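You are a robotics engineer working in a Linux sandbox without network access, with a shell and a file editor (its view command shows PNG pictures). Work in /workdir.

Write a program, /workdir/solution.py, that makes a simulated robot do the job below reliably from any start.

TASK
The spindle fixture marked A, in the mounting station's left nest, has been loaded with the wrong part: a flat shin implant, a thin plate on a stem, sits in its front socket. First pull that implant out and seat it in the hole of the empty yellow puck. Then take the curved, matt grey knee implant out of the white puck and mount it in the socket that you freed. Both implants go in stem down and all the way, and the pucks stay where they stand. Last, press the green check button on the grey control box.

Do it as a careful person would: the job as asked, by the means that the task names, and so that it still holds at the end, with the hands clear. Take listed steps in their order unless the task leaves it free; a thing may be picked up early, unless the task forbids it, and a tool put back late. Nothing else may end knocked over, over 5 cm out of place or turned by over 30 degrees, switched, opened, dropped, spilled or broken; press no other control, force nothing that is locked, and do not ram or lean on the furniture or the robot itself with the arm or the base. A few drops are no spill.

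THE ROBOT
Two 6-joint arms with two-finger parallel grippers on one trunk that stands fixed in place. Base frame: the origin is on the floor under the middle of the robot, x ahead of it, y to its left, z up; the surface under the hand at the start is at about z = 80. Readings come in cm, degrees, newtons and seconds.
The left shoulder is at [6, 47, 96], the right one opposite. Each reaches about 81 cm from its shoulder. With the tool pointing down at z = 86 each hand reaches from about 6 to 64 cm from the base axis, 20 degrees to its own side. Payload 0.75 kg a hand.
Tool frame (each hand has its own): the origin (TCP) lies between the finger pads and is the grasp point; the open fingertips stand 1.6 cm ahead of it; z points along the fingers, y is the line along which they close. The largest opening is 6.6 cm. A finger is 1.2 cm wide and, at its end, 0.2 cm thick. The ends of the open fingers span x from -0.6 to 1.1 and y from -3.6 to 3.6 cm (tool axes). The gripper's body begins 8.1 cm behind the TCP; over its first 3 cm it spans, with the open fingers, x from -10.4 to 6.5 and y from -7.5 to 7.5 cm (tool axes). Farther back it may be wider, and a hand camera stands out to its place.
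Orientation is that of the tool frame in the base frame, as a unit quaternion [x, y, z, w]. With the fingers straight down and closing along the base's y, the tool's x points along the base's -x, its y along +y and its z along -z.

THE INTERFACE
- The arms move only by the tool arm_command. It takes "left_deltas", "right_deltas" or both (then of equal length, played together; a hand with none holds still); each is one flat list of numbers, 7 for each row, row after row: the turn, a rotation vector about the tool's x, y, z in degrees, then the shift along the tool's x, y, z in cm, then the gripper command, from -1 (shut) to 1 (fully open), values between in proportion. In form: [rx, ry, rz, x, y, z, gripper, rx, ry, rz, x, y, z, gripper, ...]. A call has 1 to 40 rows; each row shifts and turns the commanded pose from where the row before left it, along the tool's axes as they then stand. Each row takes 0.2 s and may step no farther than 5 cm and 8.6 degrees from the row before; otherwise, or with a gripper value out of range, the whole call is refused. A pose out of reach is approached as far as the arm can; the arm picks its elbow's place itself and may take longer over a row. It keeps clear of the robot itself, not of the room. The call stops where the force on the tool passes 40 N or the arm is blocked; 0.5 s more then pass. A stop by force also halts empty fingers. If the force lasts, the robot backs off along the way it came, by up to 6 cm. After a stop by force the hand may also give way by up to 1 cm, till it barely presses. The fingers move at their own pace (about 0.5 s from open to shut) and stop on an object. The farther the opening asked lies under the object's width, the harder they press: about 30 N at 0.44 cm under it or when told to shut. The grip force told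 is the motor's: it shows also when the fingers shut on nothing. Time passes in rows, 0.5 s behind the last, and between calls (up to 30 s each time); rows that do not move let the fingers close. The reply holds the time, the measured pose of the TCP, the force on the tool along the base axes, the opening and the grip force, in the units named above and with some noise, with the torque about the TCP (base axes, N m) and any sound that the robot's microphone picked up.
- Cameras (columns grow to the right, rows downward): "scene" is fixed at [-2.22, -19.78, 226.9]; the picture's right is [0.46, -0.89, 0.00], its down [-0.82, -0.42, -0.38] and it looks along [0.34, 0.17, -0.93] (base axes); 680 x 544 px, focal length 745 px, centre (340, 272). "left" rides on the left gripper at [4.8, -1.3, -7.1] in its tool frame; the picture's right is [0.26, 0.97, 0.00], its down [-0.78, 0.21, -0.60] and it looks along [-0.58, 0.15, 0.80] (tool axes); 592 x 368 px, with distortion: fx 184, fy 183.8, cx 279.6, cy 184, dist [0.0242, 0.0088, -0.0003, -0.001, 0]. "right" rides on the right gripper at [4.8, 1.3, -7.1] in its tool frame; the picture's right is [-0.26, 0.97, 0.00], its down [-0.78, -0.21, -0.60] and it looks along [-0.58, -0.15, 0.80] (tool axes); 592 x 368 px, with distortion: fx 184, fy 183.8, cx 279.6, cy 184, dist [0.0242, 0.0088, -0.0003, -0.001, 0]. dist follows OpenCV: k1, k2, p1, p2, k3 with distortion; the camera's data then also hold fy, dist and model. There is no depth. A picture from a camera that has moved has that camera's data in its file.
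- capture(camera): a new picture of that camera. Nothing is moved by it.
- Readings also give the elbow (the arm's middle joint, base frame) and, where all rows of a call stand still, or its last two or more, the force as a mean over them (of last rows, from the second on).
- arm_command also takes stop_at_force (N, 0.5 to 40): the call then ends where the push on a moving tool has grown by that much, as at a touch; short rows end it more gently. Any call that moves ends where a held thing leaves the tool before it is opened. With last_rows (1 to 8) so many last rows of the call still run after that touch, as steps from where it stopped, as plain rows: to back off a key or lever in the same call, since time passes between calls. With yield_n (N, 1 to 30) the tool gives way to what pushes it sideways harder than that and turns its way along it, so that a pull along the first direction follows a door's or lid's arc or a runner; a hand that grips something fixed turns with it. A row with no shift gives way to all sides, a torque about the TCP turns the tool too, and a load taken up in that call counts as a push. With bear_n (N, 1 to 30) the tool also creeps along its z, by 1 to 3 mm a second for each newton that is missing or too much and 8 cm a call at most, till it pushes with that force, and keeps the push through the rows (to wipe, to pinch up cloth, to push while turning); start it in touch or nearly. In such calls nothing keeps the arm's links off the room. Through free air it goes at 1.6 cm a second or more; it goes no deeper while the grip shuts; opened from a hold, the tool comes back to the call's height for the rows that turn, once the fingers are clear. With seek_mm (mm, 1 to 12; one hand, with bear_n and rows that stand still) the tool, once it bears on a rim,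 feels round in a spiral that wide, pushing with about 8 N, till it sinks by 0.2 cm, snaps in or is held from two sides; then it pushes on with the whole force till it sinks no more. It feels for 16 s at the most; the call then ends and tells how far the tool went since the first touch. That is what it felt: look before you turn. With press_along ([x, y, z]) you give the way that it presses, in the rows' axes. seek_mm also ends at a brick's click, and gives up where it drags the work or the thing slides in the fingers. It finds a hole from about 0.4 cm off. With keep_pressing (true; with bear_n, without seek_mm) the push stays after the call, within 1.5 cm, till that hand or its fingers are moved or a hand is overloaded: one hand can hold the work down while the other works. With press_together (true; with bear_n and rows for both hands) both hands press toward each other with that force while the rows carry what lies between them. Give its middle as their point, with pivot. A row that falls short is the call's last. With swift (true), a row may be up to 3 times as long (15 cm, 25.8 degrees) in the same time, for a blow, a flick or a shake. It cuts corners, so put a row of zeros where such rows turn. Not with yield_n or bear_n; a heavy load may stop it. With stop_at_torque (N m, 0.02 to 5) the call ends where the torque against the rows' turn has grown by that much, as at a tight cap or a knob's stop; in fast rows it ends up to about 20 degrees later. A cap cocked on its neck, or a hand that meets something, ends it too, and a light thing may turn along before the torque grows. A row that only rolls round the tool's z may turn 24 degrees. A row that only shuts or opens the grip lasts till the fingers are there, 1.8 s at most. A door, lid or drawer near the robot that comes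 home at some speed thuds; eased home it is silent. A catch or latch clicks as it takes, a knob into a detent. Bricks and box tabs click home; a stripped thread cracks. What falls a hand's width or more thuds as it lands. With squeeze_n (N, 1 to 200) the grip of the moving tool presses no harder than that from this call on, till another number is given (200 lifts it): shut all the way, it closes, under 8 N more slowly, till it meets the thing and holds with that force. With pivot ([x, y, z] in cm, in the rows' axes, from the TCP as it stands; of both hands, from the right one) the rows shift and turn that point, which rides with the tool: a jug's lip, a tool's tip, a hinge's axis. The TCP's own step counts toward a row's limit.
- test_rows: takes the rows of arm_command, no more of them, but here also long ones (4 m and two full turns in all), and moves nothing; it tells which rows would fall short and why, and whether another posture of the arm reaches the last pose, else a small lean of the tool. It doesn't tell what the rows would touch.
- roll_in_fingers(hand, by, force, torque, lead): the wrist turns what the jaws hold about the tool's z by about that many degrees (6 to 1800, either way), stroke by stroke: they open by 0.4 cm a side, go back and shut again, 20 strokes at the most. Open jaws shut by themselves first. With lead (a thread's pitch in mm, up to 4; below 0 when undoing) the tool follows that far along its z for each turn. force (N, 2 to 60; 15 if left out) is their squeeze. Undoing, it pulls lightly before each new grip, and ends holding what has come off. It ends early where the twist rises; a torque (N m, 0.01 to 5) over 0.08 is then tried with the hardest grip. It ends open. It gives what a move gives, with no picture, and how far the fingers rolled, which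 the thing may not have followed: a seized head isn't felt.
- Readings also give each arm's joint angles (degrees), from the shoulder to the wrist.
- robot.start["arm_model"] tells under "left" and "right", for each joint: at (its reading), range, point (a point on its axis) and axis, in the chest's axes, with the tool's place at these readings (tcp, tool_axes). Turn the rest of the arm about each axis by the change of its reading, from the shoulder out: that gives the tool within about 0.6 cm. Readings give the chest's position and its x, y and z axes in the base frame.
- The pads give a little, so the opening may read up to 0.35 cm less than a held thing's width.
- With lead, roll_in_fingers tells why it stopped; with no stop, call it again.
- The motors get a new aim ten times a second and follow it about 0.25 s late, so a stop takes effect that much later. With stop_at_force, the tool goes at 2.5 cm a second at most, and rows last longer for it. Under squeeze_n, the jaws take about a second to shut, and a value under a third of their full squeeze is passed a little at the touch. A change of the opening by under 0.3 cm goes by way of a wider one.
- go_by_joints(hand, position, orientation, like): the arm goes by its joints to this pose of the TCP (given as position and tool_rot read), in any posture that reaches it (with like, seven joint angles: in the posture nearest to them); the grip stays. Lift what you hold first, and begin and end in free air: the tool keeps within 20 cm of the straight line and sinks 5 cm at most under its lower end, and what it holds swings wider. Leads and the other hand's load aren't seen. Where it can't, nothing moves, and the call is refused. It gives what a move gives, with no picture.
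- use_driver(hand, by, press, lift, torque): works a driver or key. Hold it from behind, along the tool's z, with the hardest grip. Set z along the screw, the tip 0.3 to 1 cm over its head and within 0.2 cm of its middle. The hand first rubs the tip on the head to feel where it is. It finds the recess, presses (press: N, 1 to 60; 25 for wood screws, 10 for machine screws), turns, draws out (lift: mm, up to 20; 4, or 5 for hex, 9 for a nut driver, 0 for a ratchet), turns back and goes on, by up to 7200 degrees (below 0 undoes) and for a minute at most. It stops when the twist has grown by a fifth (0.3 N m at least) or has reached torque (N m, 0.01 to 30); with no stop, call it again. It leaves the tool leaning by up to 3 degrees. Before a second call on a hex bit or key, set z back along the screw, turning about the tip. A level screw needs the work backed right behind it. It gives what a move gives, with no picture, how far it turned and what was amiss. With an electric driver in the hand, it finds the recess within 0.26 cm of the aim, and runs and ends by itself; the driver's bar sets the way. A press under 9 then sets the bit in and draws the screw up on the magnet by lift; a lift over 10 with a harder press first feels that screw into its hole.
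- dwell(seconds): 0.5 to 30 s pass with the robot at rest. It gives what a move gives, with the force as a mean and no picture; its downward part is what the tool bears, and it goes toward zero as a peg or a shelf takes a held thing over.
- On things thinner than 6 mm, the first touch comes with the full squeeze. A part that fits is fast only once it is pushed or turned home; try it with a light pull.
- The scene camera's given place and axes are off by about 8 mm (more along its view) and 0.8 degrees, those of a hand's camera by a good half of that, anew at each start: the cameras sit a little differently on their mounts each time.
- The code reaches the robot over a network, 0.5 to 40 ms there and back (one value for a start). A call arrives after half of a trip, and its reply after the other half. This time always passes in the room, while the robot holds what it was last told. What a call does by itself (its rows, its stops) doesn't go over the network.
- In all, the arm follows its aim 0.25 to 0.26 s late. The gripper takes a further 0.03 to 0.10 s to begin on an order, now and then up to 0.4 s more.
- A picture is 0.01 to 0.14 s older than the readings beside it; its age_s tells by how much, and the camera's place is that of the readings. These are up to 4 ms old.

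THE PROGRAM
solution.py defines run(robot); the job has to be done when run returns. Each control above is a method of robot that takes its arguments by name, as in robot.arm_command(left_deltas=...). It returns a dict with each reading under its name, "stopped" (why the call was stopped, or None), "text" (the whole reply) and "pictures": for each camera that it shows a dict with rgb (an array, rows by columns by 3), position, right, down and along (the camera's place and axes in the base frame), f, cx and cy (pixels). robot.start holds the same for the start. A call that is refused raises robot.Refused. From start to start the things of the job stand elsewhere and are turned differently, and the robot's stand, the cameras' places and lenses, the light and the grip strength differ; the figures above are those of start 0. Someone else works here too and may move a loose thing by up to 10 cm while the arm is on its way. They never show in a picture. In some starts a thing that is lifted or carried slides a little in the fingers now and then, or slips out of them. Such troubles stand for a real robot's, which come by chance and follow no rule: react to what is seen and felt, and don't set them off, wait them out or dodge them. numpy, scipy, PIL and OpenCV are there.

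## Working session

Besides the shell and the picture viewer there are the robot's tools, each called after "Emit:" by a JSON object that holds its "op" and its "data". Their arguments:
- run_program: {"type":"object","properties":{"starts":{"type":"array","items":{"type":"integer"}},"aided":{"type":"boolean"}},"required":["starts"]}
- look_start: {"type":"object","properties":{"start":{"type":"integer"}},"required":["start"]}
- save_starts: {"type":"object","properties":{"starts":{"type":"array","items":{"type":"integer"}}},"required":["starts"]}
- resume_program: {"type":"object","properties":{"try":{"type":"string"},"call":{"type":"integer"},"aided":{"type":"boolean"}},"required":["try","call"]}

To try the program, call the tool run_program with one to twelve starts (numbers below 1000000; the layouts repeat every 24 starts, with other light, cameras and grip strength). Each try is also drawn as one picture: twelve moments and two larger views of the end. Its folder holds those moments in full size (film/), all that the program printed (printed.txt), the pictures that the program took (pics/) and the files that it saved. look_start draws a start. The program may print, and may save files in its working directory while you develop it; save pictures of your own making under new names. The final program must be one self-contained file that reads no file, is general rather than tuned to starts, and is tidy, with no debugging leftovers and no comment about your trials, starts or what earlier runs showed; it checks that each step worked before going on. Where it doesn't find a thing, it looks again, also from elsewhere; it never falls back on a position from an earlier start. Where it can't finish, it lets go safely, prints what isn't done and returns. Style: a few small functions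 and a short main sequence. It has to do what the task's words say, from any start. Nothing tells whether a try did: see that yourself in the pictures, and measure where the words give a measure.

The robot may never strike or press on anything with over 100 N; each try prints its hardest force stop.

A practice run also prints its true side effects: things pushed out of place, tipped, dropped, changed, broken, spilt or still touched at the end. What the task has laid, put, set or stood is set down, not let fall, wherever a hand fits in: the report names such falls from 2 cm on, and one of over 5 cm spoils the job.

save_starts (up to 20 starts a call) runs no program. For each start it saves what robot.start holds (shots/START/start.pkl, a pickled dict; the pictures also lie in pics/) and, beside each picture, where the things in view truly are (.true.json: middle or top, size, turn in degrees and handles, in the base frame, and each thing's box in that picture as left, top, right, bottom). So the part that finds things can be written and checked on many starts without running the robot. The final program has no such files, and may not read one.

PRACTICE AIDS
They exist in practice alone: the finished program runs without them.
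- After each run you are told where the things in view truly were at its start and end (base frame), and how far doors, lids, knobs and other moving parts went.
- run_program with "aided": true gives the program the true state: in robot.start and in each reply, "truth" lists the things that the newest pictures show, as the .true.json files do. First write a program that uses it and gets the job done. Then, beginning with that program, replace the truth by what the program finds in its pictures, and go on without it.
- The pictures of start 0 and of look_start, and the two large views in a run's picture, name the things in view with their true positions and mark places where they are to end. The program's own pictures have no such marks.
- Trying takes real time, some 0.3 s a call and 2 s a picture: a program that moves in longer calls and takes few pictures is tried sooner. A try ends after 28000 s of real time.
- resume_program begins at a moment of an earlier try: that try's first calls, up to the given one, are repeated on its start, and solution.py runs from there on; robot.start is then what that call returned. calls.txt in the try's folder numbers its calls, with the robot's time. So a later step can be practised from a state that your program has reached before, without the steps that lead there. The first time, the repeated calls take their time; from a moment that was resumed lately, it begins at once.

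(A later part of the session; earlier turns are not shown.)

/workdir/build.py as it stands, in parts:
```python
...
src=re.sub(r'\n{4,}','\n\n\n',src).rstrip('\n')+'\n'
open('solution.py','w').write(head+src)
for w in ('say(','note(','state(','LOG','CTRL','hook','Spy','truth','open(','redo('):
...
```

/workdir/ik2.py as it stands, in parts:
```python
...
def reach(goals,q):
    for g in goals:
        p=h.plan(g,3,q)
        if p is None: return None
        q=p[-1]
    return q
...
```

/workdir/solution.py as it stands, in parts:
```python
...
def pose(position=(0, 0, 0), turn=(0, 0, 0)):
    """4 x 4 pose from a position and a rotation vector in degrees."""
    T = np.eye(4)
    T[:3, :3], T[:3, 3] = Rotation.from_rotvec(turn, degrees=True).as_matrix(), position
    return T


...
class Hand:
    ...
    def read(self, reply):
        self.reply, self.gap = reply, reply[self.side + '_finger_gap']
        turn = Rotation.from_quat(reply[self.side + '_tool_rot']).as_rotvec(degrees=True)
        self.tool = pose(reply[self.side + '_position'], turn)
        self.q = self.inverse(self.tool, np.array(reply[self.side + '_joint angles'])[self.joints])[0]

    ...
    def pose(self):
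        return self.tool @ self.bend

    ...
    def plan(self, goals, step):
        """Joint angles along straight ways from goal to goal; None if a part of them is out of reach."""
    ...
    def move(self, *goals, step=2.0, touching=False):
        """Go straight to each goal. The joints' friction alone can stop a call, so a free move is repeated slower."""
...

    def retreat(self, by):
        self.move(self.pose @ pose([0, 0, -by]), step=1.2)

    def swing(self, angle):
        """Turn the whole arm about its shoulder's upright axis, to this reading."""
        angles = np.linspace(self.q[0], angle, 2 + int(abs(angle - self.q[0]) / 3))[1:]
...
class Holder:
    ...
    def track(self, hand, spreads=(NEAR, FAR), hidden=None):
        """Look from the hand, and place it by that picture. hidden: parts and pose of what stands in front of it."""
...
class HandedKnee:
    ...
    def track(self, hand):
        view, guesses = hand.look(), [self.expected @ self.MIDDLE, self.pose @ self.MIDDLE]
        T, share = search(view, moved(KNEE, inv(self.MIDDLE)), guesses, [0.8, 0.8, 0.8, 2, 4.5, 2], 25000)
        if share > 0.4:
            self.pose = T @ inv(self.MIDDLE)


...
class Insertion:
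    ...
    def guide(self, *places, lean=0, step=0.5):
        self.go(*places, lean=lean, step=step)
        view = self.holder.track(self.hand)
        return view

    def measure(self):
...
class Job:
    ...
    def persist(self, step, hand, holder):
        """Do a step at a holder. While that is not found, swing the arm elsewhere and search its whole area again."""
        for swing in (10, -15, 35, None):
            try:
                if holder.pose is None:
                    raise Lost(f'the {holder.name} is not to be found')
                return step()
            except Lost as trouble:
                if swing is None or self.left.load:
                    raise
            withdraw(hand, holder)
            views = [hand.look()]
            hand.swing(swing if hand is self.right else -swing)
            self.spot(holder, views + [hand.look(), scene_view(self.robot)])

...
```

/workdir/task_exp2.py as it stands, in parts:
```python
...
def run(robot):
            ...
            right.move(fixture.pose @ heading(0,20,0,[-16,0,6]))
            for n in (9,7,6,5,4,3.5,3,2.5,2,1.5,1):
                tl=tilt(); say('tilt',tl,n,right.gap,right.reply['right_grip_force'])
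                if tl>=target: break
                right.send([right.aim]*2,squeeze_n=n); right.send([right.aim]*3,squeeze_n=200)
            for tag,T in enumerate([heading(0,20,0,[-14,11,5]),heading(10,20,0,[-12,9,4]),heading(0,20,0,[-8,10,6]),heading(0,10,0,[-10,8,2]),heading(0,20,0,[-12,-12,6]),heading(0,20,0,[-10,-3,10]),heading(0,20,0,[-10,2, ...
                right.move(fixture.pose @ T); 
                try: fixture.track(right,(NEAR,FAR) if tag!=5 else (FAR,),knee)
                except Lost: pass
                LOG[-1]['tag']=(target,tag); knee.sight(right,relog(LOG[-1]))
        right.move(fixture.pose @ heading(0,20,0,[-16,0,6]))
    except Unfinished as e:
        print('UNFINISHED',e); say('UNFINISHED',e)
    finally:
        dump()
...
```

```bash
cd /workdir && cp sol_final_v2.py solution.py && python - <<'E'
s=open('solution.py').read()
def rep(a,b):
    global s
    assert s.count(a)==1,a
    s=s.replace(a,b)
rep('''    def retreat(self, by):
        self.move(self.pose @ pose([0, 0, -by]), step=1.2)
''','''    def retreat(self, by):
        """Back off along the fingers, by as much of this as is in reach."""
        goals = [self.pose @ pose([0, 0, -back]) for back in np.linspace(by, 0, 5)]
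        self.move(next((goal for goal in goals if self.plan([goal], 1.2)), self.pose), step=1.2)
''')
rep('''        view = self.holder.track(self.hand)
        return view
''','''        return self.holder.track(self.hand)
''')
rep('''            except Lost as trouble:
''','''            except Lost:
''')
open('solution.py','w').write(s)
E
cp solution.py sol_final_v3.py; diff sol_final_v2.py solution.py; python -m pyflakes solution.py 2>&1 | head; python -c "import ast;ast.parse(open('solution.py').read())"; grep -n -E "open\(|print\(|pickle|truth|start [0-9]|run [0-9]" solution.py
```

```text
526c526,528
<         self.move(self.pose @ pose([0, 0, -by]), step=1.2)
---
>         """Back off along the fingers, by as much of this as is in reach."""
>         goals = [self.pose @ pose([0, 0, -back]) for back in np.linspace(by, 0, 5)]
>         self.move(next((goal for goal in goals if self.plan([goal], 1.2)), self.pose), step=1.2)
775,776c777
<         view = self.holder.track(self.hand)
<         return view
---
>         return self.holder.track(self.hand)
928c929
<             except Lost as trouble:
---
>             except Lost:
python3.13: No module named pyflakes
1005:            print(f'Stopped: {trouble}. Not done:', '; '.join(name for name, *_ in steps[done:]))
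```

Emit:
{"op": "run_program", "data": {"starts": [80,81,82,83,84,85,86,87,88,89,90,91]}}

```text
start 80: the program ran to its end; ended at 159 s after 108 calls; force stops 0; side effects: none; picture: runs/059_start80/film.png
truly, at the start (base frame, cm): flat shin implant middle [69.4, -19.0, 105.6], turned -90.0 degrees; yellow puck socket top [47.0, -32.3, 82.0], turned -113.0 degrees; matt knee implant middle [44.0, -11.0, 85.9], turned -90.0 degrees; fixture A socket 1 top [69.5, -19.0, 103.0], turned -90.0 degrees; check button middle [61.7, 35.0, 86.8], slid to -0.0 (shut 0.0, open 0.5); carrier puck middle [47.0, -32.3, 82.3], turned -113.0 degrees; emergency stop button middle [62.7, 52.8, 88.7], slid to 0.0 (shut 0.0, open 0.9); nest selector switch middle [62.0, 46.5, 87.1], turned to -40.0 degrees (shut -40.0, open 40.0); turn button middle [61.7, 40.5, 86.8], slid to -0.0 (shut 0.0, open 0.5)
truly, at the end (base frame, cm): flat shin implant middle [46.9, -32.8, 84.6], turned -102.0 degrees; matt knee implant middle [69.4, -19.0, 106.9], turned -76.0 degrees; check button middle [61.7, 35.0, 86.8], slid to -0.0 (shut 0.0, open 0.5); emergency stop button middle [62.7, 52.8, 88.7], slid to 0.0 (shut 0.0, open 0.9); nest selector switch middle [62.0, 46.5, 87.1], turned to -40.0 degrees (shut -40.0, open 40.0); turn button middle [61.7, 40.5, 86.8], slid to -0.0 (shut 0.0, open 0.5)
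truly, parts that move: check button slides from 0 (shut) to 5 (open) mm: -0 at the start, -0 to 5 on the way, -0 at the end; emergency stop button slides from 0 (shut) to 9 (open) mm: 0 at the start, 0 to 0 on the way, 0 at the end; nest selector switch turns from -40 (shut) to 40 (open) degrees: -40 at the start, -40 to -40 on the way, -40 at the end; turn button slides from 0 (shut) to 5 (open) mm: -0 at the start, -0 to -0 on the way, -0 at the end; left turning nest turns from 0 (shut) to 360 (open) degrees: -0 at the start, -0 to -0 on the way, -0 at the end; right turning nest turns from 0 (shut) to 360 (open) degrees: 0 at the start, 0 to 0 on the way, 0 at the end; middle table drawer slides from 0 (shut) to 380 (open) mm: 0 at the start, 0 to 0 on the way, 0 at the end; hold-down plate slides from 0 (shut) to 80 (open) mm: -0 at the start, -0 to -0 on the way, -0 at the end

start 81: the program ran to its end; ended at 193 s after 128 calls; force stops 0; side effects: none; picture: runs/059_start81/film.png
truly, at the start (base frame, cm): flat shin implant middle [69.4, -19.0, 105.6], turned -90.0 degrees; yellow puck socket top [36.2, -25.9, 82.0], turned 141.0 degrees; matt knee implant middle [44.0, -11.0, 85.9], turned -90.0 degrees; check button middle [61.7, 35.0, 86.8], slid to -0.0 (shut 0.0, open 0.5); carrier puck middle [36.2, -25.9, 82.3], turned 141.0 degrees; emergency stop button middle [62.7, 52.8, 88.7], slid to 0.0 (shut 0.0, open 0.9); nest selector switch middle [62.0, 46.5, 87.1], turned to -40.0 degrees (shut -40.0, open 40.0); turn button middle [61.7, 40.5, 86.8], slid to -0.0 (shut 0.0, open 0.5)
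truly, at the end (base frame, cm): flat shin implant middle [36.1, -25.9, 84.6], turned -127.0 degrees; matt knee implant middle [69.4, -19.0, 106.9], turned -81.0 degrees; check button middle [61.7, 35.0, 86.8], slid to -0.0 (shut 0.0, open 0.5); emergency stop button middle [62.7, 52.8, 88.7], slid to 0.0 (shut 0.0, open 0.9); nest selector switch middle [62.0, 46.5, 87.1], turned to -40.0 degrees (shut -40.0, open 40.0); turn button middle [61.7, 40.5, 86.8], slid to -0.0 (shut 0.0, open 0.5); carrier puck middle [36.3, -26.0, 82.3], turned 141.0 degrees
truly, parts that move: check button slides from 0 (shut) to 5 (open) mm: -0 at the start, -0 to 5 on the way, -0 at the end; emergency stop button slides from 0 (shut) to 9 (open) mm: 0 at the start, 0 to 0 on the way, 0 at the end; nest selector switch turns from -40 (shut) to 40 (open) degrees: -40 at the start, -40 to -40 on the way, -40 at the end; turn button slides from 0 (shut) to 5 (open) mm: -0 at the start, -0 to -0 on the way, -0 at the end; left turning nest turns from 0 (shut) to 360 (open) degrees: -0 at the start, -0 to -0 on the way, -0 at the end; right turning nest turns from 0 (shut) to 360 (open) degrees: 0 at the start, 0 to 0 on the way, 0 at the end; hold-down plate slides from 0 (shut) to 80 (open) mm: -0 at the start, -0 to -0 on the way, -0 at the end; middle table drawer slides from 0 (shut) to 380 (open) mm: 0 at the start, 0 to 0 on the way, 0 at the end

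start 82: the program ran to its end; ended at 158 s after 106 calls; force stops 0; side effects: none; picture: runs/059_start82/film.png
truly, at the start (base frame, cm): flat shin implant middle [69.4, -19.0, 105.6], turned -90.0 degrees; yellow puck socket top [45.6, -37.8, 82.0], turned -171.0 degrees; matt knee implant middle [44.0, -11.0, 85.9], turned -90.0 degrees; check button middle [61.7, 35.0, 86.8], slid to -0.0 (shut 0.0, open 0.5); carrier puck middle [45.6, -37.8, 82.3], turned -171.0 degrees; emergency stop button middle [62.7, 52.8, 88.7], slid to 0.0 (shut 0.0, open 0.9); nest selector switch middle [62.0, 46.5, 87.1], turned to -40.0 degrees (shut -40.0, open 40.0); turn button middle [61.7, 40.5, 86.8], slid to -0.0 (shut 0.0, open 0.5)
truly, at the end (base frame, cm): flat shin implant middle [46.1, -37.9, 84.6], turned -119.0 degrees; yellow puck socket top [46.2, -38.1, 82.0], turned -171.0 degrees; matt knee implant middle [69.4, -19.0, 106.9], turned -76.0 degrees; check button middle [61.7, 35.0, 86.8], slid to -0.0 (shut 0.0, open 0.5); carrier puck middle [46.2, -38.1, 82.3], turned -171.0 degrees; emergency stop button middle [62.7, 52.8, 88.7], slid to 0.0 (shut 0.0, open 0.9); nest selector switch middle [62.0, 46.5, 87.1], turned to -40.0 degrees (shut -40.0, open 40.0); turn button middle [61.7, 40.5, 86.8], slid to -0.0 (shut 0.0, open 0.5)
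truly, parts that move: check button slides from 0 (shut) to 5 (open) mm: -0 at the start, -0 to 5 on the way, -0 at the end; emergency stop button slides from 0 (shut) to 9 (open) mm: 0 at the start, 0 to 0 on the way, 0 at the end; nest selector switch turns from -40 (shut) to 40 (open) degrees: -40 at the start, -40 to -40 on the way, -40 at the end; turn button slides from 0 (shut) to 5 (open) mm: -0 at the start, -0 to -0 on the way, -0 at the end; left turning nest turns from 0 (shut) to 360 (open) degrees: -0 at the start, -0.1 to -0 on the way, -0 at the end; right turning nest turns from 0 (shut) to 360 (open) degrees: 0 at the start, 0 to 0 on the way, 0 at the end; middle table drawer slides from 0 (shut) to 380 (open) mm: 0 at the start, 0 to 0 on the way, 0 at the end; hold-down plate slides from 0 (shut) to 80 (open) mm: -0 at the start, -0 to -0 on the way, -0 at the end

start 83: the program ran to its end; ended at 161 s after 106 calls; force stops 0; side effects: none; picture: runs/059_start83/film.png
truly, at the start (base frame, cm): flat shin implant middle [69.4, -14.0, 105.6], turned -90.0 degrees; yellow puck socket top [41.5, -29.9, 82.0], turned 54.0 degrees; matt knee implant middle [44.0, -6.0, 85.9], turned -90.0 degrees; fixture A socket 1 top [69.5, -14.0, 103.0], turned -90.0 degrees; check button middle [61.7, 40.0, 86.8], slid to -0.0 (shut 0.0, open 0.5); carrier puck middle [41.5, -29.9, 82.3], turned 54.0 degrees; turn button middle [61.7, 45.5, 86.8], slid to -0.0 (shut 0.0, open 0.5); nest selector switch middle [62.0, 51.5, 87.1], turned to -40.0 degrees (shut -40.0, open 40.0); emergency stop button middle [62.7, 57.8, 88.7], slid to 0.0 (shut 0.0, open 0.9)
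truly, at the end (base frame, cm): flat shin implant middle [41.7, -29.8, 84.6], turned -122.0 degrees; matt knee implant middle [69.4, -14.0, 106.9], turned -78.0 degrees; fixture A socket 1 top [69.5, -14.0, 103.0], turned -90.0 degrees; check button middle [61.7, 40.0, 86.8], slid to -0.0 (shut 0.0, open 0.5); turn button middle [61.7, 45.5, 86.8], slid to -0.0 (shut 0.0, open 0.5); nest selector switch middle [62.0, 51.5, 87.1], turned to -40.0 degrees (shut -40.0, open 40.0); emergency stop button middle [62.7, 57.8, 88.7], slid to 0.0 (shut 0.0, open 0.9); carrier puck middle [41.8, -30.0, 82.3], turned 53.0 degrees
truly, parts that move: check button slides from 0 (shut) to 5 (open) mm: -0 at the start, -0 to 5 on the way, -0 at the end; turn button slides from 0 (shut) to 5 (open) mm: -0 at the start, -0 to -0 on the way, -0 at the end; nest selector switch turns from -40 (shut) to 40 (open) degrees: -40 at the start, -40 to -40 on the way, -40 at the end; emergency stop button slides from 0 (shut) to 9 (open) mm: 0 at the start, 0 to 0 on the way, 0 at the end; left turning nest turns from 0 (shut) to 360 (open) degrees: -0 at the start, -0 to -0 on the way, -0 at the end; right turning nest turns from 0 (shut) to 360 (open) degrees: 0 at the start, 0 to 0 on the way, 0 at the end; hold-down plate slides from 0 (shut) to 80 (open) mm: -0 at the start, -0 to -0 on the way, -0 at the end; middle table drawer slides from 0 (shut) to 380 (open) mm: 0 at the start, 0 to 0 on the way, 0 at the end

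start 84: the program ran to its end; ended at 183 s after 124 calls; force stops 0; side effects: none; picture: runs/059_start84/film.png
truly, at the start (base frame, cm): flat shin implant middle [69.4, -24.0, 105.6], turned -90.0 degrees; yellow puck socket top [42.0, -43.6, 82.0], turned 172.0 degrees; matt knee implant middle [44.0, -16.0, 85.9], turned -90.0 degrees; fixture A socket 1 top [69.5, -24.0, 103.0], turned -90.0 degrees; check button middle [61.7, 30.0, 86.8], slid to -0.0 (shut 0.0, open 0.5); carrier puck middle [42.0, -43.6, 82.3], turned 172.0 degrees; emergency stop button middle [62.7, 47.8, 88.7], slid to 0.0 (shut 0.0, open 0.9); nest selector switch middle [62.0, 41.5, 87.1], turned to -40.0 degrees (shut -40.0, open 40.0); turn button middle [61.7, 35.5, 86.8], slid to -0.0 (shut 0.0, open 0.5)
truly, at the end (base frame, cm): flat shin implant middle [42.1, -43.6, 84.6], turned -123.0 degrees; matt knee implant middle [69.4, -24.0, 106.9], turned -76.0 degrees; check button middle [61.7, 30.0, 86.8], slid to -0.0 (shut 0.0, open 0.5); carrier puck middle [42.2, -43.7, 82.3], turned 172.0 degrees; emergency stop button middle [62.7, 47.8, 88.7], slid to 0.0 (shut 0.0, open 0.9); nest selector switch middle [62.0, 41.5, 87.1], turned to -40.0 degrees (shut -40.0, open 40.0); turn button middle [61.7, 35.5, 86.8], slid to -0.0 (shut 0.0, open 0.5)
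truly, parts that move: check button slides from 0 (shut) to 5 (open) mm: -0 at the start, -0 to 5 on the way, -0 at the end; emergency stop button slides from 0 (shut) to 9 (open) mm: 0 at the start, 0 to 0 on the way, 0 at the end; nest selector switch turns from -40 (shut) to 40 (open) degrees: -40 at the start, -40 to -40 on the way, -40 at the end; turn button slides from 0 (shut) to 5 (open) mm: -0 at the start, -0 to -0 on the way, -0 at the end; left turning nest turns from 0 (shut) to 360 (open) degrees: -0 at the start, -0 to -0 on the way, -0 at the end; right turning nest turns from 0 (shut) to 360 (open) degrees: 0 at the start, 0 to 0 on the way, 0 at the end; middle table drawer slides from 0 (shut) to 380 (open) mm: 0 at the start, 0 to 0 on the way, 0 at the end; hold-down plate slides from 0 (shut) to 80 (open) mm: -0 at the start, -0 to -0 on the way, -0 at the end

start 85: the program ran to its end; ended at 114 s after 82 calls; force stops 0; side effects: none; picture: runs/059_start85/film.png
truly, at the start (base frame, cm): flat shin implant middle [69.4, -19.0, 105.6], turned -90.0 degrees; yellow puck socket top [48.8, -37.8, 82.0], turned 19.0 degrees; matt knee implant middle [44.0, -11.0, 85.9], turned -90.0 degrees; check button middle [61.7, 35.0, 86.8], slid to -0.0 (shut 0.0, open 0.5); carrier puck middle [48.8, -37.8, 82.3], turned 19.0 degrees; emergency stop button middle [62.7, 52.8, 88.7], slid to 0.0 (shut 0.0, open 0.9); nest selector switch middle [62.0, 46.5, 87.1], turned to -40.0 degrees (shut -40.0, open 40.0); turn button middle [61.7, 40.5, 86.8], slid to -0.0 (shut 0.0, open 0.5)
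truly, at the end (base frame, cm): flat shin implant middle [49.0, -37.7, 84.6], turned -123.0 degrees; matt knee implant middle [37.6, -14.4, 83.8], turned 27.0 degrees; fixture A socket 1 top [69.5, -19.0, 103.0], turned -90.0 degrees; check button middle [61.7, 35.0, 86.8], slid to -0.0 (shut 0.0, open 0.5); spindle fixture middle [75.0, -19.0, 119.0], turned -90.0 degrees; left turning nest middle [75.0, -19.0, 95.9], turned to -0.0 degrees (shut 0.0, open 360.0); carrier puck middle [49.2, -37.8, 82.3], turned 19.0 degrees; right turning nest middle [75.0, -51.0, 95.9], turned to 0.0 degrees (shut 0.0, open 360.0); catch tray middle [60.5, -20.0, 80.7], turned -90.0 degrees; carrier puck middle [44.7, -10.9, 82.3], turned -91.0 degrees; hold-down plate middle [75.2, -19.0, 152.3], slid to -0.0 (shut 0.0, open 8.0)
truly, parts that move: check button slides from 0 (shut) to 5 (open) mm: -0 at the start, -0 to -0 on the way, -0 at the end; emergency stop button slides from 0 (shut) to 9 (open) mm: 0 at the start, 0 to 0 on the way, 0 at the end; nest selector switch turns from -40 (shut) to 40 (open) degrees: -40 at the start, -40 to -40 on the way, -40 at the end; turn button slides from 0 (shut) to 5 (open) mm: -0 at the start, -0 to -0 on the way, -0 at the end; left turning nest turns from 0 (shut) to 360 (open) degrees: -0 at the start, -0 to -0 on the way, -0 at the end; right turning nest turns from 0 (shut) to 360 (open) degrees: 0 at the start, 0 to 0 on the way, 0 at the end; hold-down plate slides from 0 (shut) to 80 (open) mm: -0 at the start, -0 to -0 on the way, -0 at the end; middle table drawer slides from 0 (shut) to 380 (open) mm: 0 at the start, 0 to 0 on the way, 0 at the end
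Stopped: the knee implant has slipped out of the fingers. Not done: mount the knee implant in the fixture; press the check button

start 86: the program ran to its end; ended at 156 s after 106 calls; force stops 0; side effects: none; picture: runs/059_start86/film.png
truly, at the start (base frame, cm): flat shin implant middle [74.4, -24.0, 105.6], turned -90.0 degrees; yellow puck socket top [41.9, -40.0, 82.0], turned -118.0 degrees; matt knee implant middle [49.0, -16.0, 85.9], turned -90.0 degrees; fixture A socket 1 top [74.5, -24.0, 103.0], turned -90.0 degrees; check button middle [66.7, 30.0, 86.8], slid to -0.0 (shut 0.0, open 0.5); carrier puck middle [41.9, -40.0, 82.3], turned -118.0 degrees
truly, at the end (base frame, cm): flat shin implant middle [42.1, -40.0, 84.6], turned -122.0 degrees; matt knee implant middle [74.4, -24.0, 106.9], turned -78.0 degrees; check button middle [66.7, 30.0, 86.8], slid to -0.0 (shut 0.0, open 0.5); carrier puck middle [42.2, -40.1, 82.3], turned -118.0 degrees
truly, parts that move: check button slides from 0 (shut) to 5 (open) mm: -0 at the start, -0 to 5 on the way, -0 at the end; left turning nest turns from 0 (shut) to 360 (open) degrees: -0 at the start, -0 to -0 on the way, -0 at the end; right turning nest turns from 0 (shut) to 360 (open) degrees: 0 at the start, 0 to 0 on the way, 0 at the end; middle table drawer slides from 0 (shut) to 380 (open) mm: 0 at the start, 0 to 0 on the way, 0 at the end; hold-down plate slides from 0 (shut) to 80 (open) mm: -0 at the start, -0 to -0 on the way, -0 at the end; main switch turns from 0 (shut) to 90 (open) degrees: 90 at the start, 90 to 90 on the way, 90 at the end; left table drawer slides from 0 (shut) to 380 (open) mm: 0 at the start, 0 to 0 on the way, 0 at the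 end; turn button slides from 0 (shut) to 5 (open) mm: -0 at the start, -0 to -0 on the way, -0 at the end

start 87: the program ran to its end; ended at 159 s after 106 calls; force stops 0; side effects: none; picture: runs/059_start87/film.png
truly, at the start (base frame, cm): flat shin implant middle [69.4, -19.0, 105.6], turned -90.0 degrees; yellow puck socket top [35.7, -24.1, 82.0], turned 25.0 degrees; matt knee implant middle [44.0, -11.0, 85.9], turned -90.0 degrees; fixture A socket 1 top [69.5, -19.0, 103.0], turned -90.0 degrees; check button middle [61.7, 35.0, 86.8], slid to -0.0 (shut 0.0, open 0.5); carrier puck middle [35.7, -24.1, 82.3], turned 25.0 degrees; emergency stop button middle [62.7, 52.8, 88.7], slid to 0.0 (shut 0.0, open 0.9); nest selector switch middle [62.0, 46.5, 87.1], turned to -40.0 degrees (shut -40.0, open 40.0); turn button middle [61.7, 40.5, 86.8], slid to -0.0 (shut 0.0, open 0.5)
truly, at the end (base frame, cm): flat shin implant middle [36.0, -23.9, 84.6], turned -118.0 degrees; matt knee implant middle [69.4, -19.1, 106.9], turned -76.0 degrees; check button middle [61.7, 35.0, 86.8], slid to -0.0 (shut 0.0, open 0.5); emergency stop button middle [62.7, 52.8, 88.7], slid to 0.0 (shut 0.0, open 0.9); nest selector switch middle [62.0, 46.5, 87.1], turned to -40.0 degrees (shut -40.0, open 40.0); turn button middle [61.7, 40.5, 86.8], slid to -0.0 (shut 0.0, open 0.5)
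truly, parts that move: check button slides from 0 (shut) to 5 (open) mm: -0 at the start, -0 to 5 on the way, -0 at the end; emergency stop button slides from 0 (shut) to 9 (open) mm: 0 at the start, 0 to 0 on the way, 0 at the end; nest selector switch turns from -40 (shut) to 40 (open) degrees: -40 at the start, -40 to -40 on the way, -40 at the end; turn button slides from 0 (shut) to 5 (open) mm: -0 at the start, -0 to -0 on the way, -0 at the end; left turning nest turns from 0 (shut) to 360 (open) degrees: -0 at the start, -0 to -0 on the way, -0 at the end; right turning nest turns from 0 (shut) to 360 (open) degrees: 0 at the start, 0 to 0 on the way, 0 at the end; hold-down plate slides from 0 (shut) to 80 (open) mm: -0 at the start, -0 to -0 on the way, -0 at the end; middle table drawer slides from 0 (shut) to 380 (open) mm: 0 at the start, 0 to 0 on the way, 0 at the end

start 88: the program ran to its end; ended at 160 s after 108 calls; force stops 0; side effects: none; picture: runs/059_start88/film.png
truly, at the start (base frame, cm): flat shin implant middle [69.4, -19.0, 105.6], turned -90.0 degrees; yellow puck socket top [43.1, -23.4, 82.0], turned -32.0 degrees; matt knee implant middle [44.0, -11.0, 85.9], turned -90.0 degrees; fixture A socket 1 top [69.5, -19.0, 103.0], turned -90.0 degrees; check button middle [61.7, 35.0, 86.8], slid to -0.0 (shut 0.0, open 0.5); emergency stop button middle [62.7, 52.8, 88.7], slid to 0.0 (shut 0.0, open 0.9); nest selector switch middle [62.0, 46.5, 87.1], turned to -40.0 degrees (shut -40.0, open 40.0); turn button middle [61.7, 40.5, 86.8], slid to -0.0 (shut 0.0, open 0.5); carrier puck middle [43.1, -23.4, 82.3], turned -32.0 degrees
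truly, at the end (base frame, cm): flat shin implant middle [43.2, -23.4, 84.6], turned -105.0 degrees; matt knee implant middle [69.4, -19.0, 106.9], turned -78.0 degrees; check button middle [61.7, 35.0, 86.8], slid to -0.0 (shut 0.0, open 0.5); emergency stop button middle [62.7, 52.8, 88.7], slid to 0.0 (shut 0.0, open 0.9); nest selector switch middle [62.0, 46.5, 87.1], turned to -40.0 degrees (shut -40.0, open 40.0); turn button middle [61.7, 40.5, 86.8], slid to -0.0 (shut 0.0, open 0.5)
truly, parts that move: check button slides from 0 (shut) to 5 (open) mm: -0 at the start, -0 to 5 on the way, -0 at the end; emergency stop button slides from 0 (shut) to 9 (open) mm: 0 at the start, 0 to 0 on the way, 0 at the end; nest selector switch turns from -40 (shut) to 40 (open) degrees: -40 at the start, -40 to -40 on the way, -40 at the end; turn button slides from 0 (shut) to 5 (open) mm: -0 at the start, -0 to -0 on the way, -0 at the end; left turning nest turns from 0 (shut) to 360 (open) degrees: -0 at the start, -0 to -0 on the way, -0 at the end; right turning nest turns from 0 (shut) to 360 (open) degrees: 0 at the start, 0 to 0 on the way, 0 at the end; middle table drawer slides from 0 (shut) to 380 (open) mm: 0 at the start, 0 to 0 on the way, 0 at the end; hold-down plate slides from 0 (shut) to 80 (open) mm: -0 at the start, -0 to -0 on the way, -0 at the end

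start 89: the program ran to its end; ended at 160 s after 108 calls; force stops 0; side effects: none; picture: runs/059_start89/film.png
truly, at the start (base frame, cm): flat shin implant middle [69.4, -19.0, 105.6], turned -90.0 degrees; yellow puck socket top [44.3, -35.7, 82.0], turned -154.0 degrees; matt knee implant middle [44.0, -11.0, 85.9], turned -90.0 degrees; fixture A socket 1 top [69.5, -19.0, 103.0], turned -90.0 degrees; check button middle [61.7, 35.0, 86.8], slid to -0.0 (shut 0.0, open 0.5); carrier puck middle [44.3, -35.7, 82.3], turned -154.0 degrees; emergency stop button middle [62.7, 52.8, 88.7], slid to 0.0 (shut 0.0, open 0.9); nest selector switch middle [62.0, 46.5, 87.1], turned to -40.0 degrees (shut -40.0, open 40.0); turn button middle [61.7, 40.5, 86.8], slid to -0.0 (shut 0.0, open 0.5)
truly, at the end (base frame, cm): flat shin implant middle [44.5, -35.6, 84.6], turned -112.0 degrees; matt knee implant middle [69.4, -19.0, 106.9], turned -78.0 degrees; check button middle [61.7, 35.0, 86.8], slid to -0.0 (shut 0.0, open 0.5); carrier puck middle [44.6, -35.7, 82.3], turned -154.0 degrees; emergency stop button middle [62.7, 52.8, 88.7], slid to 0.0 (shut 0.0, open 0.9); nest selector switch middle [62.0, 46.5, 87.1], turned to -40.0 degrees (shut -40.0, open 40.0); turn button middle [61.7, 40.5, 86.8], slid to -0.0 (shut 0.0, open 0.5)
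truly, parts that move: check button slides from 0 (shut) to 5 (open) mm: -0 at the start, -0 to 5 on the way, -0 at the end; emergency stop button slides from 0 (shut) to 9 (open) mm: 0 at the start, 0 to 0 on the way, 0 at the end; nest selector switch turns from -40 (shut) to 40 (open) degrees: -40 at the start, -40 to -40 on the way, -40 at the end; turn button slides from 0 (shut) to 5 (open) mm: -0 at the start, -0 to -0 on the way, -0 at the end; left turning nest turns from 0 (shut) to 360 (open) degrees: -0 at the start, -0.1 to -0 on the way, -0 at the end; right turning nest turns from 0 (shut) to 360 (open) degrees: 0 at the start, 0 to 0 on the way, 0 at the end; hold-down plate slides from 0 (shut) to 80 (open) mm: -0 at the start, -0 to -0 on the way, -0 at the end; middle table drawer slides from 0 (shut) to 380 (open) mm: 0 at the start, 0 to 0 on the way, 0 at the end

start 90: the program ran to its end; ended at 289 s after 192 calls; force stops 0; side effects: none; picture: runs/059_start90/film.png
truly, at the start (base frame, cm): flat shin implant middle [69.4, -14.0, 105.6], turned -90.0 degrees; yellow puck socket top [37.0, -26.7, 82.0], turned 56.0 degrees; matt knee implant middle [44.0, -6.0, 85.9], turned -90.0 degrees; fixture A socket 1 top [69.5, -14.0, 103.0], turned -90.0 degrees; check button middle [61.7, 40.0, 86.8], slid to -0.0 (shut 0.0, open 0.5); carrier puck middle [37.0, -26.7, 82.3], turned 56.0 degrees; turn button middle [61.7, 45.5, 86.8], slid to -0.0 (shut 0.0, open 0.5); nest selector switch middle [62.0, 51.5, 87.1], turned to -40.0 degrees (shut -40.0, open 40.0); emergency stop button middle [62.7, 57.8, 88.7], slid to 0.0 (shut 0.0, open 0.9)
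truly, at the end (base frame, cm): flat shin implant middle [36.8, -26.7, 84.6], turned -109.0 degrees; matt knee implant middle [69.5, -14.0, 106.9], turned -75.0 degrees; check button middle [61.7, 40.0, 86.8], slid to -0.0 (shut 0.0, open 0.5); carrier puck middle [36.9, -26.8, 82.3], turned 56.0 degrees; turn button middle [61.7, 45.5, 86.8], slid to -0.0 (shut 0.0, open 0.5); nest selector switch middle [62.0, 51.5, 87.1], turned to -40.0 degrees (shut -40.0, open 40.0); emergency stop button middle [62.7, 57.8, 88.7], slid to 0.0 (shut 0.0, open 0.9); catch tray middle [60.5, -47.0, 80.7], turned -90.0 degrees
truly, parts that move: check button slides from 0 (shut) to 5 (open) mm: -0 at the start, -0 to 5 on the way, -0 at the end; turn button slides from 0 (shut) to 5 (open) mm: -0 at the start, -0 to -0 on the way, -0 at the end; nest selector switch turns from -40 (shut) to 40 (open) degrees: -40 at the start, -40 to -40 on the way, -40 at the end; emergency stop button slides from 0 (shut) to 9 (open) mm: 0 at the start, 0 to 0 on the way, 0 at the end; left turning nest turns from 0 (shut) to 360 (open) degrees: -0 at the start, -0 to 0.1 on the way, 0.1 at the end; right turning nest turns from 0 (shut) to 360 (open) degrees: 0 at the start, 0 to 0 on the way, 0 at the end; hold-down plate slides from 0 (shut) to 80 (open) mm: -0 at the start, -0 to -0 on the way, -0 at the end; middle table drawer slides from 0 (shut) to 380 (open) mm: 0 at the start, 0 to 0 on the way, 0 at the end

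start 91: the program ran to its end; ended at 157 s after 106 calls; force stops 0; side effects: none; picture: runs/059_start91/film.png
truly, at the start (base frame, cm): flat shin implant middle [69.4, -19.0, 105.6], turned -90.0 degrees; yellow puck socket top [48.1, -34.8, 82.0], turned 145.0 degrees; matt knee implant middle [44.0, -11.0, 85.9], turned -90.0 degrees; fixture A socket 1 top [69.5, -19.0, 103.0], turned -90.0 degrees; check button middle [61.7, 35.0, 86.8], slid to -0.0 (shut 0.0, open 0.5); carrier puck middle [48.1, -34.8, 82.3], turned 145.0 degrees; emergency stop button middle [62.7, 52.8, 88.7], slid to 0.0 (shut 0.0, open 0.9); nest selector switch middle [62.0, 46.5, 87.1], turned to -40.0 degrees (shut -40.0, open 40.0); turn button middle [61.7, 40.5, 86.8], slid to -0.0 (shut 0.0, open 0.5)
truly, at the end (base frame, cm): flat shin implant middle [48.3, -34.8, 84.6], turned -118.0 degrees; yellow puck socket top [48.4, -35.0, 82.0], turned 145.0 degrees; matt knee implant middle [69.4, -19.0, 106.9], turned -77.0 degrees; check button middle [61.7, 35.0, 86.8], slid to -0.0 (shut 0.0, open 0.5); carrier puck middle [48.4, -35.0, 82.3], turned 145.0 degrees; emergency stop button middle [62.7, 52.8, 88.7], slid to 0.0 (shut 0.0, open 0.9); nest selector switch middle [62.0, 46.5, 87.1], turned to -40.0 degrees (shut -40.0, open 40.0); turn button middle [61.7, 40.5, 86.8], slid to -0.0 (shut 0.0, open 0.5)
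truly, parts that move: check button slides from 0 (shut) to 5 (open) mm: -0 at the start, -0 to 5 on the way, -0 at the end; emergency stop button slides from 0 (shut) to 9 (open) mm: 0 at the start, 0 to 0 on the way, 0 at the end; nest selector switch turns from -40 (shut) to 40 (open) degrees: -40 at the start, -40 to -40 on the way, -40 at the end; turn button slides from 0 (shut) to 5 (open) mm: -0 at the start, -0 to -0 on the way, -0 at the end; left turning nest turns from 0 (shut) to 360 (open) degrees: -0 at the start, -0 to -0 on the way, -0 at the end; right turning nest turns from 0 (shut) to 360 (open) degrees: 0 at the start, 0 to 0 on the way, 0 at the end; hold-down plate slides from 0 (shut) to 80 (open) mm: -0 at the start, -0 to -0 on the way, -0 at the end; middle table drawer slides from 0 (shut) to 380 (open) mm: 0 at the start, 0 to 0 on the way, 0 at the end
```

View /workdir/runs/059_start85/film.png

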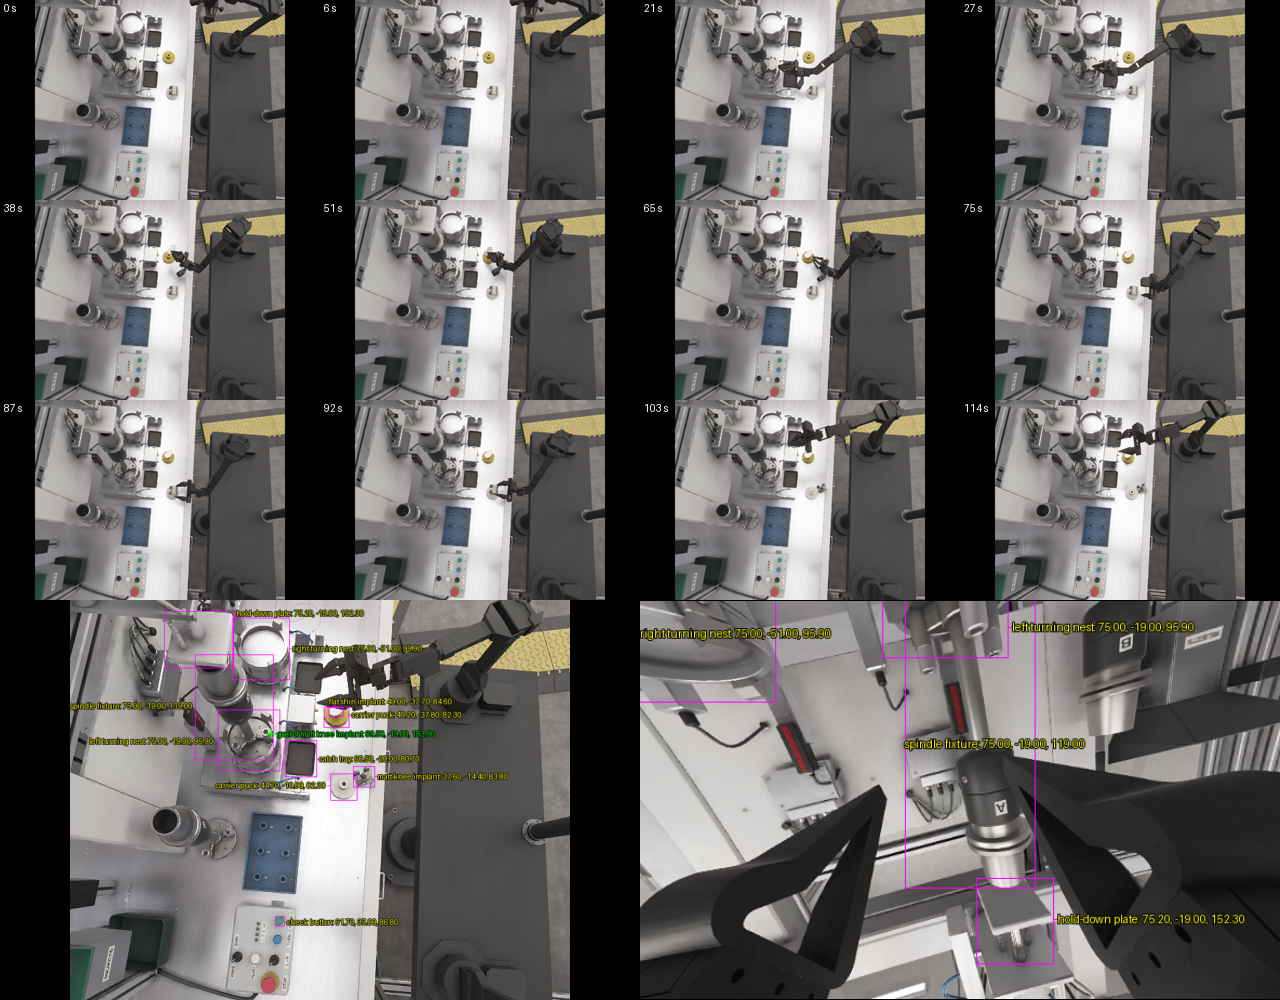

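```bash
cd /workdir && tail -30 runs/059_start85/calls.txt | cut -c1-220; ls runs/059_start85 runs/059_start85/pics | tail -30
```

```text
53 77.6 s arm_command
54 81.4 s arm_command
55 81.4 s capture
56 83.3 s arm_command
57 83.3 s capture
58 85.2 s arm_command
59 85.2 s capture
60 86.7 s arm_command
61 86.7 s capture
62 88.8 s arm_command
63 90.5 s arm_command
64 90.6 s capture
65 92.2 s arm_command
66 92.3 s capture
67 94.0 s arm_command
68 94.0 s capture
69 96.3 s arm_command
70 97.6 s arm_command
71 101.0 s arm_command
72 101.0 s capture
73 103.3 s arm_command
74 103.3 s capture
75 104.6 s arm_command
76 104.6 s capture
77 105.6 s arm_command
78 105.7 s capture
79 107.9 s arm_command
80 110.5 s arm_command
81 111.8 s arm_command
82 114.0 s arm_command
051_right.json
051_right.png
053_right.json
053_right.png
058_right.json
058_right.png
064_right.json
064_right.png
068_right.json
068_right.png
070_right.json
070_right.png
072_right.json
072_right.png
075_right.json
075_right.png
078_right.json
078_right.png
081_right.json
081_right.png
083_right.json
083_right.png
088_right.json
088_right.png
091_right.json
091_right.png
093_right.json
093_right.png
095_right.json
095_right.png
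```

```bash
cd /workdir && ls runs/059_start85/pics/*.png | tail -14; python - <<'E'
import glob, cv2, numpy as np
fs=sorted(glob.glob('runs/059_start85/pics/*_right.png'))[-9:]
ims=[cv2.imread(f) for f in fs]
for im,f in zip(ims,fs): cv2.putText(im,f[-13:],(5,20),0,0.6,(0,0,255),2)
rows=[np.hstack(ims[i:i+3]) for i in (0,3,6)]
cv2.imwrite('mine/a.png',np.vstack(rows))
E
head -5 runs/059_start85/calls.txt; ls runs/059_start85
```

```text
runs/059_start85/pics/053_right.png
runs/059_start85/pics/058_right.png
runs/059_start85/pics/064_right.png
runs/059_start85/pics/068_right.png
runs/059_start85/pics/070_right.png
runs/059_start85/pics/072_right.png
runs/059_start85/pics/075_right.png
runs/059_start85/pics/078_right.png
runs/059_start85/pics/081_right.png
runs/059_start85/pics/083_right.png
runs/059_start85/pics/088_right.png
runs/059_start85/pics/091_right.png
runs/059_start85/pics/093_right.png
runs/059_start85/pics/095_right.png
1 0.1 s capture
2 5.8 s capture
3 6.3 s capture
4 6.5 s capture
5 7.0 s capture
calls.txt
film
film.png
pics
printed.txt
solution.py
```

View /workdir/mine/a.png

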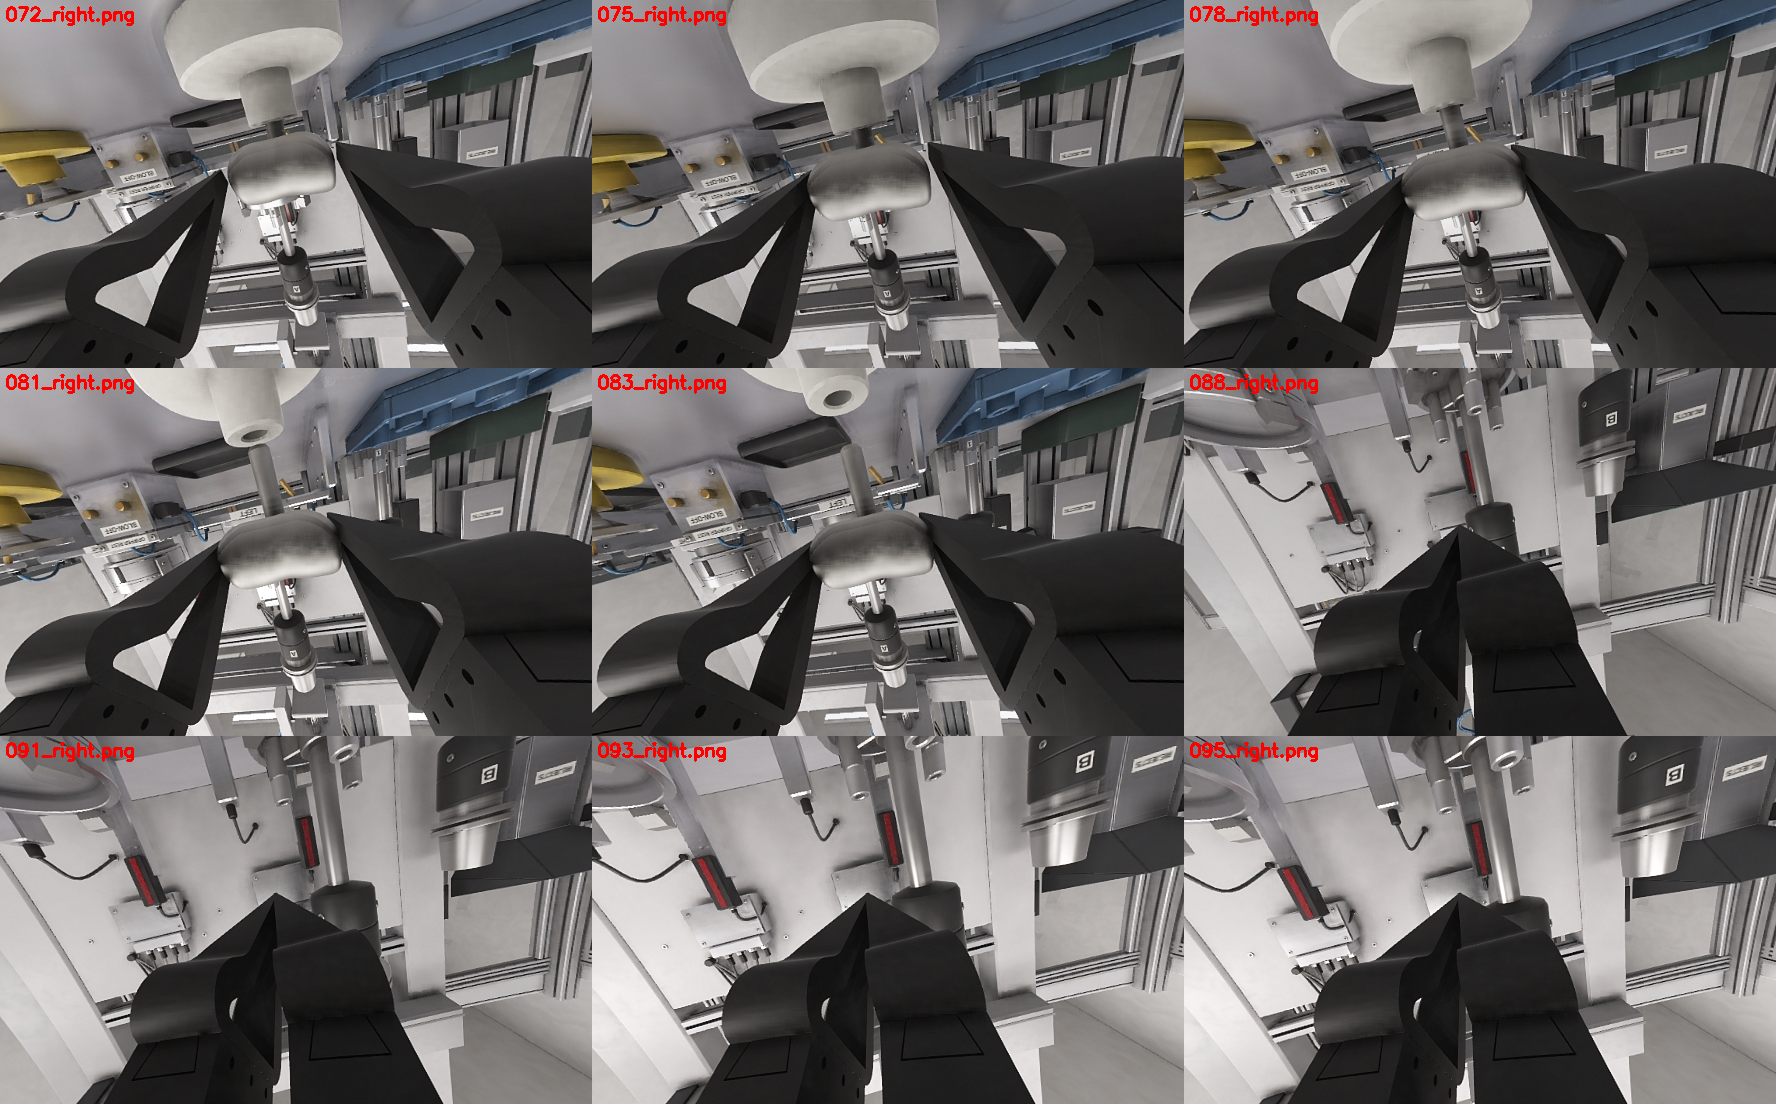

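```bash
cd /workdir && grep -l "slipped out" runs/*/printed.txt; cat hook_rec.py; sed -n 1,400p task_v58.py | grep -n "^def \|^class \|    def " 
```

```text
runs/016_start5/printed.txt
runs/018_start10/printed.txt
runs/018_start8/printed.txt
runs/044_start73/printed.txt
runs/045_start72/printed.txt
runs/050_start1/printed.txt
runs/050_start11/printed.txt
runs/050_start5/printed.txt
runs/056_start10/printed.txt
runs/056_start12/printed.txt
runs/056_start15/printed.txt
runs/056_start17/printed.txt
runs/056_start19/printed.txt
runs/056_start22/printed.txt
runs/056_start8/printed.txt
runs/058_start0/printed.txt
runs/058_start11/printed.txt
runs/058_start18/printed.txt
runs/058_start21/printed.txt
runs/059_start85/printed.txt
def hook(job, steps):
    rng=np.random.default_rng(int(abs(job.yellow.pose[1,3])*1000))
    r=job.right
    def release():
        r.set_gap(OPEN); r.lift(max(1,100-r.pose[2,3])); say('RELEASED')
    def first():
        take(r, job.white, heading(0, 55, 0, [-6, 0, 11.5])); r.lift(8); again()
    def recover():
        try: job.recover_knee()
        finally:
            say('TRUTH',[x for l in LOG if l['cam']=='scene' for x in l['truth'] if 'knee' in x['name']][-1:])
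        say('RECOVERED',job.knee.__name__); state(r,'recovered')
    def again():
        for _ in range(80):
            p=np.array([rng.uniform(42,50),rng.uniform(-40,18),80.6]); az=np.degrees(np.arctan2(p[1]+47,p[0]-6))
            g=pose(p,[0,0,az+rng.uniform(-35,25)])@pose([0,0,0.3],[rng.uniform(-35,35),rng.uniform(10,40),0])@inv(r.held)
            if min(np.linalg.norm((h.pose[:2,3]-g[:2,3]+k*g[:2,2])) for h in (job.white,job.yellow) for k in (0,6,12))>9 and r.can_reach(pose([0,0,12])@g,g): break
        r.move(pose([0,0,12])@g,step=3); r.look(); r.move(g); release()
    return [('first',first,r,job.white)]+[('rec',recover,r,job.white),('again',again,r,job.white)]*2+[('rec',recover,r,job.white)]
12:class Shin:
29:class Knee:
43:def grid(x0, x1, y0, y1, z, step):
48:def check_grip(hand):
53:class Holder:
58:    def __init__(self, name, shape, area, tint=None, load=None):
63:    def parts(self):
66:    def find_in(self, view):
75:    def spot(self, views):
81:    def track(self, hand, spreads=(NEAR, FAR), hidden=None):
102:class LooseKnee:
105:    def __init__(self, expected, parts=KNEE):
108:    def track(self, hand):
119:    def gets_into(self, hand, grasp, width):
129:def close_in(hand, thing, place):
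141:def take(hand, holder, vantage):
161:def swing_in(hand):
166:def easy_yaw(hand):
171:def regrip(hand, helper):
191:def hand_over(left, right):
207:def fallen_pose(view, place):
224:def pick_up(hand, place):
238:class Insertion:
242:    def __init__(self, hand, implant, holder):
247:    def mouth(self):
251:    def tip(self):
255:    def swung(self):
258:    def go(self, *places, lean=0, step=1.0):
263:    def guide(self, *places, lean=0, step=0.5):
271:    def measure(self):
286:    def follows_slide(self, view):
297:    def lines_up(self, place):
306:    def height_in_hole(self, view):
315:    def enters(self, aside):
328:    def put_in(self, helper):
347:    def push_home(self):
355:    def check(self):
367:def free_yaw(hand, puck, other):
379:def withdraw(hand, holder):
388:def lay_down(hand, pucks, near_y, pitch):
399:class Job:
```

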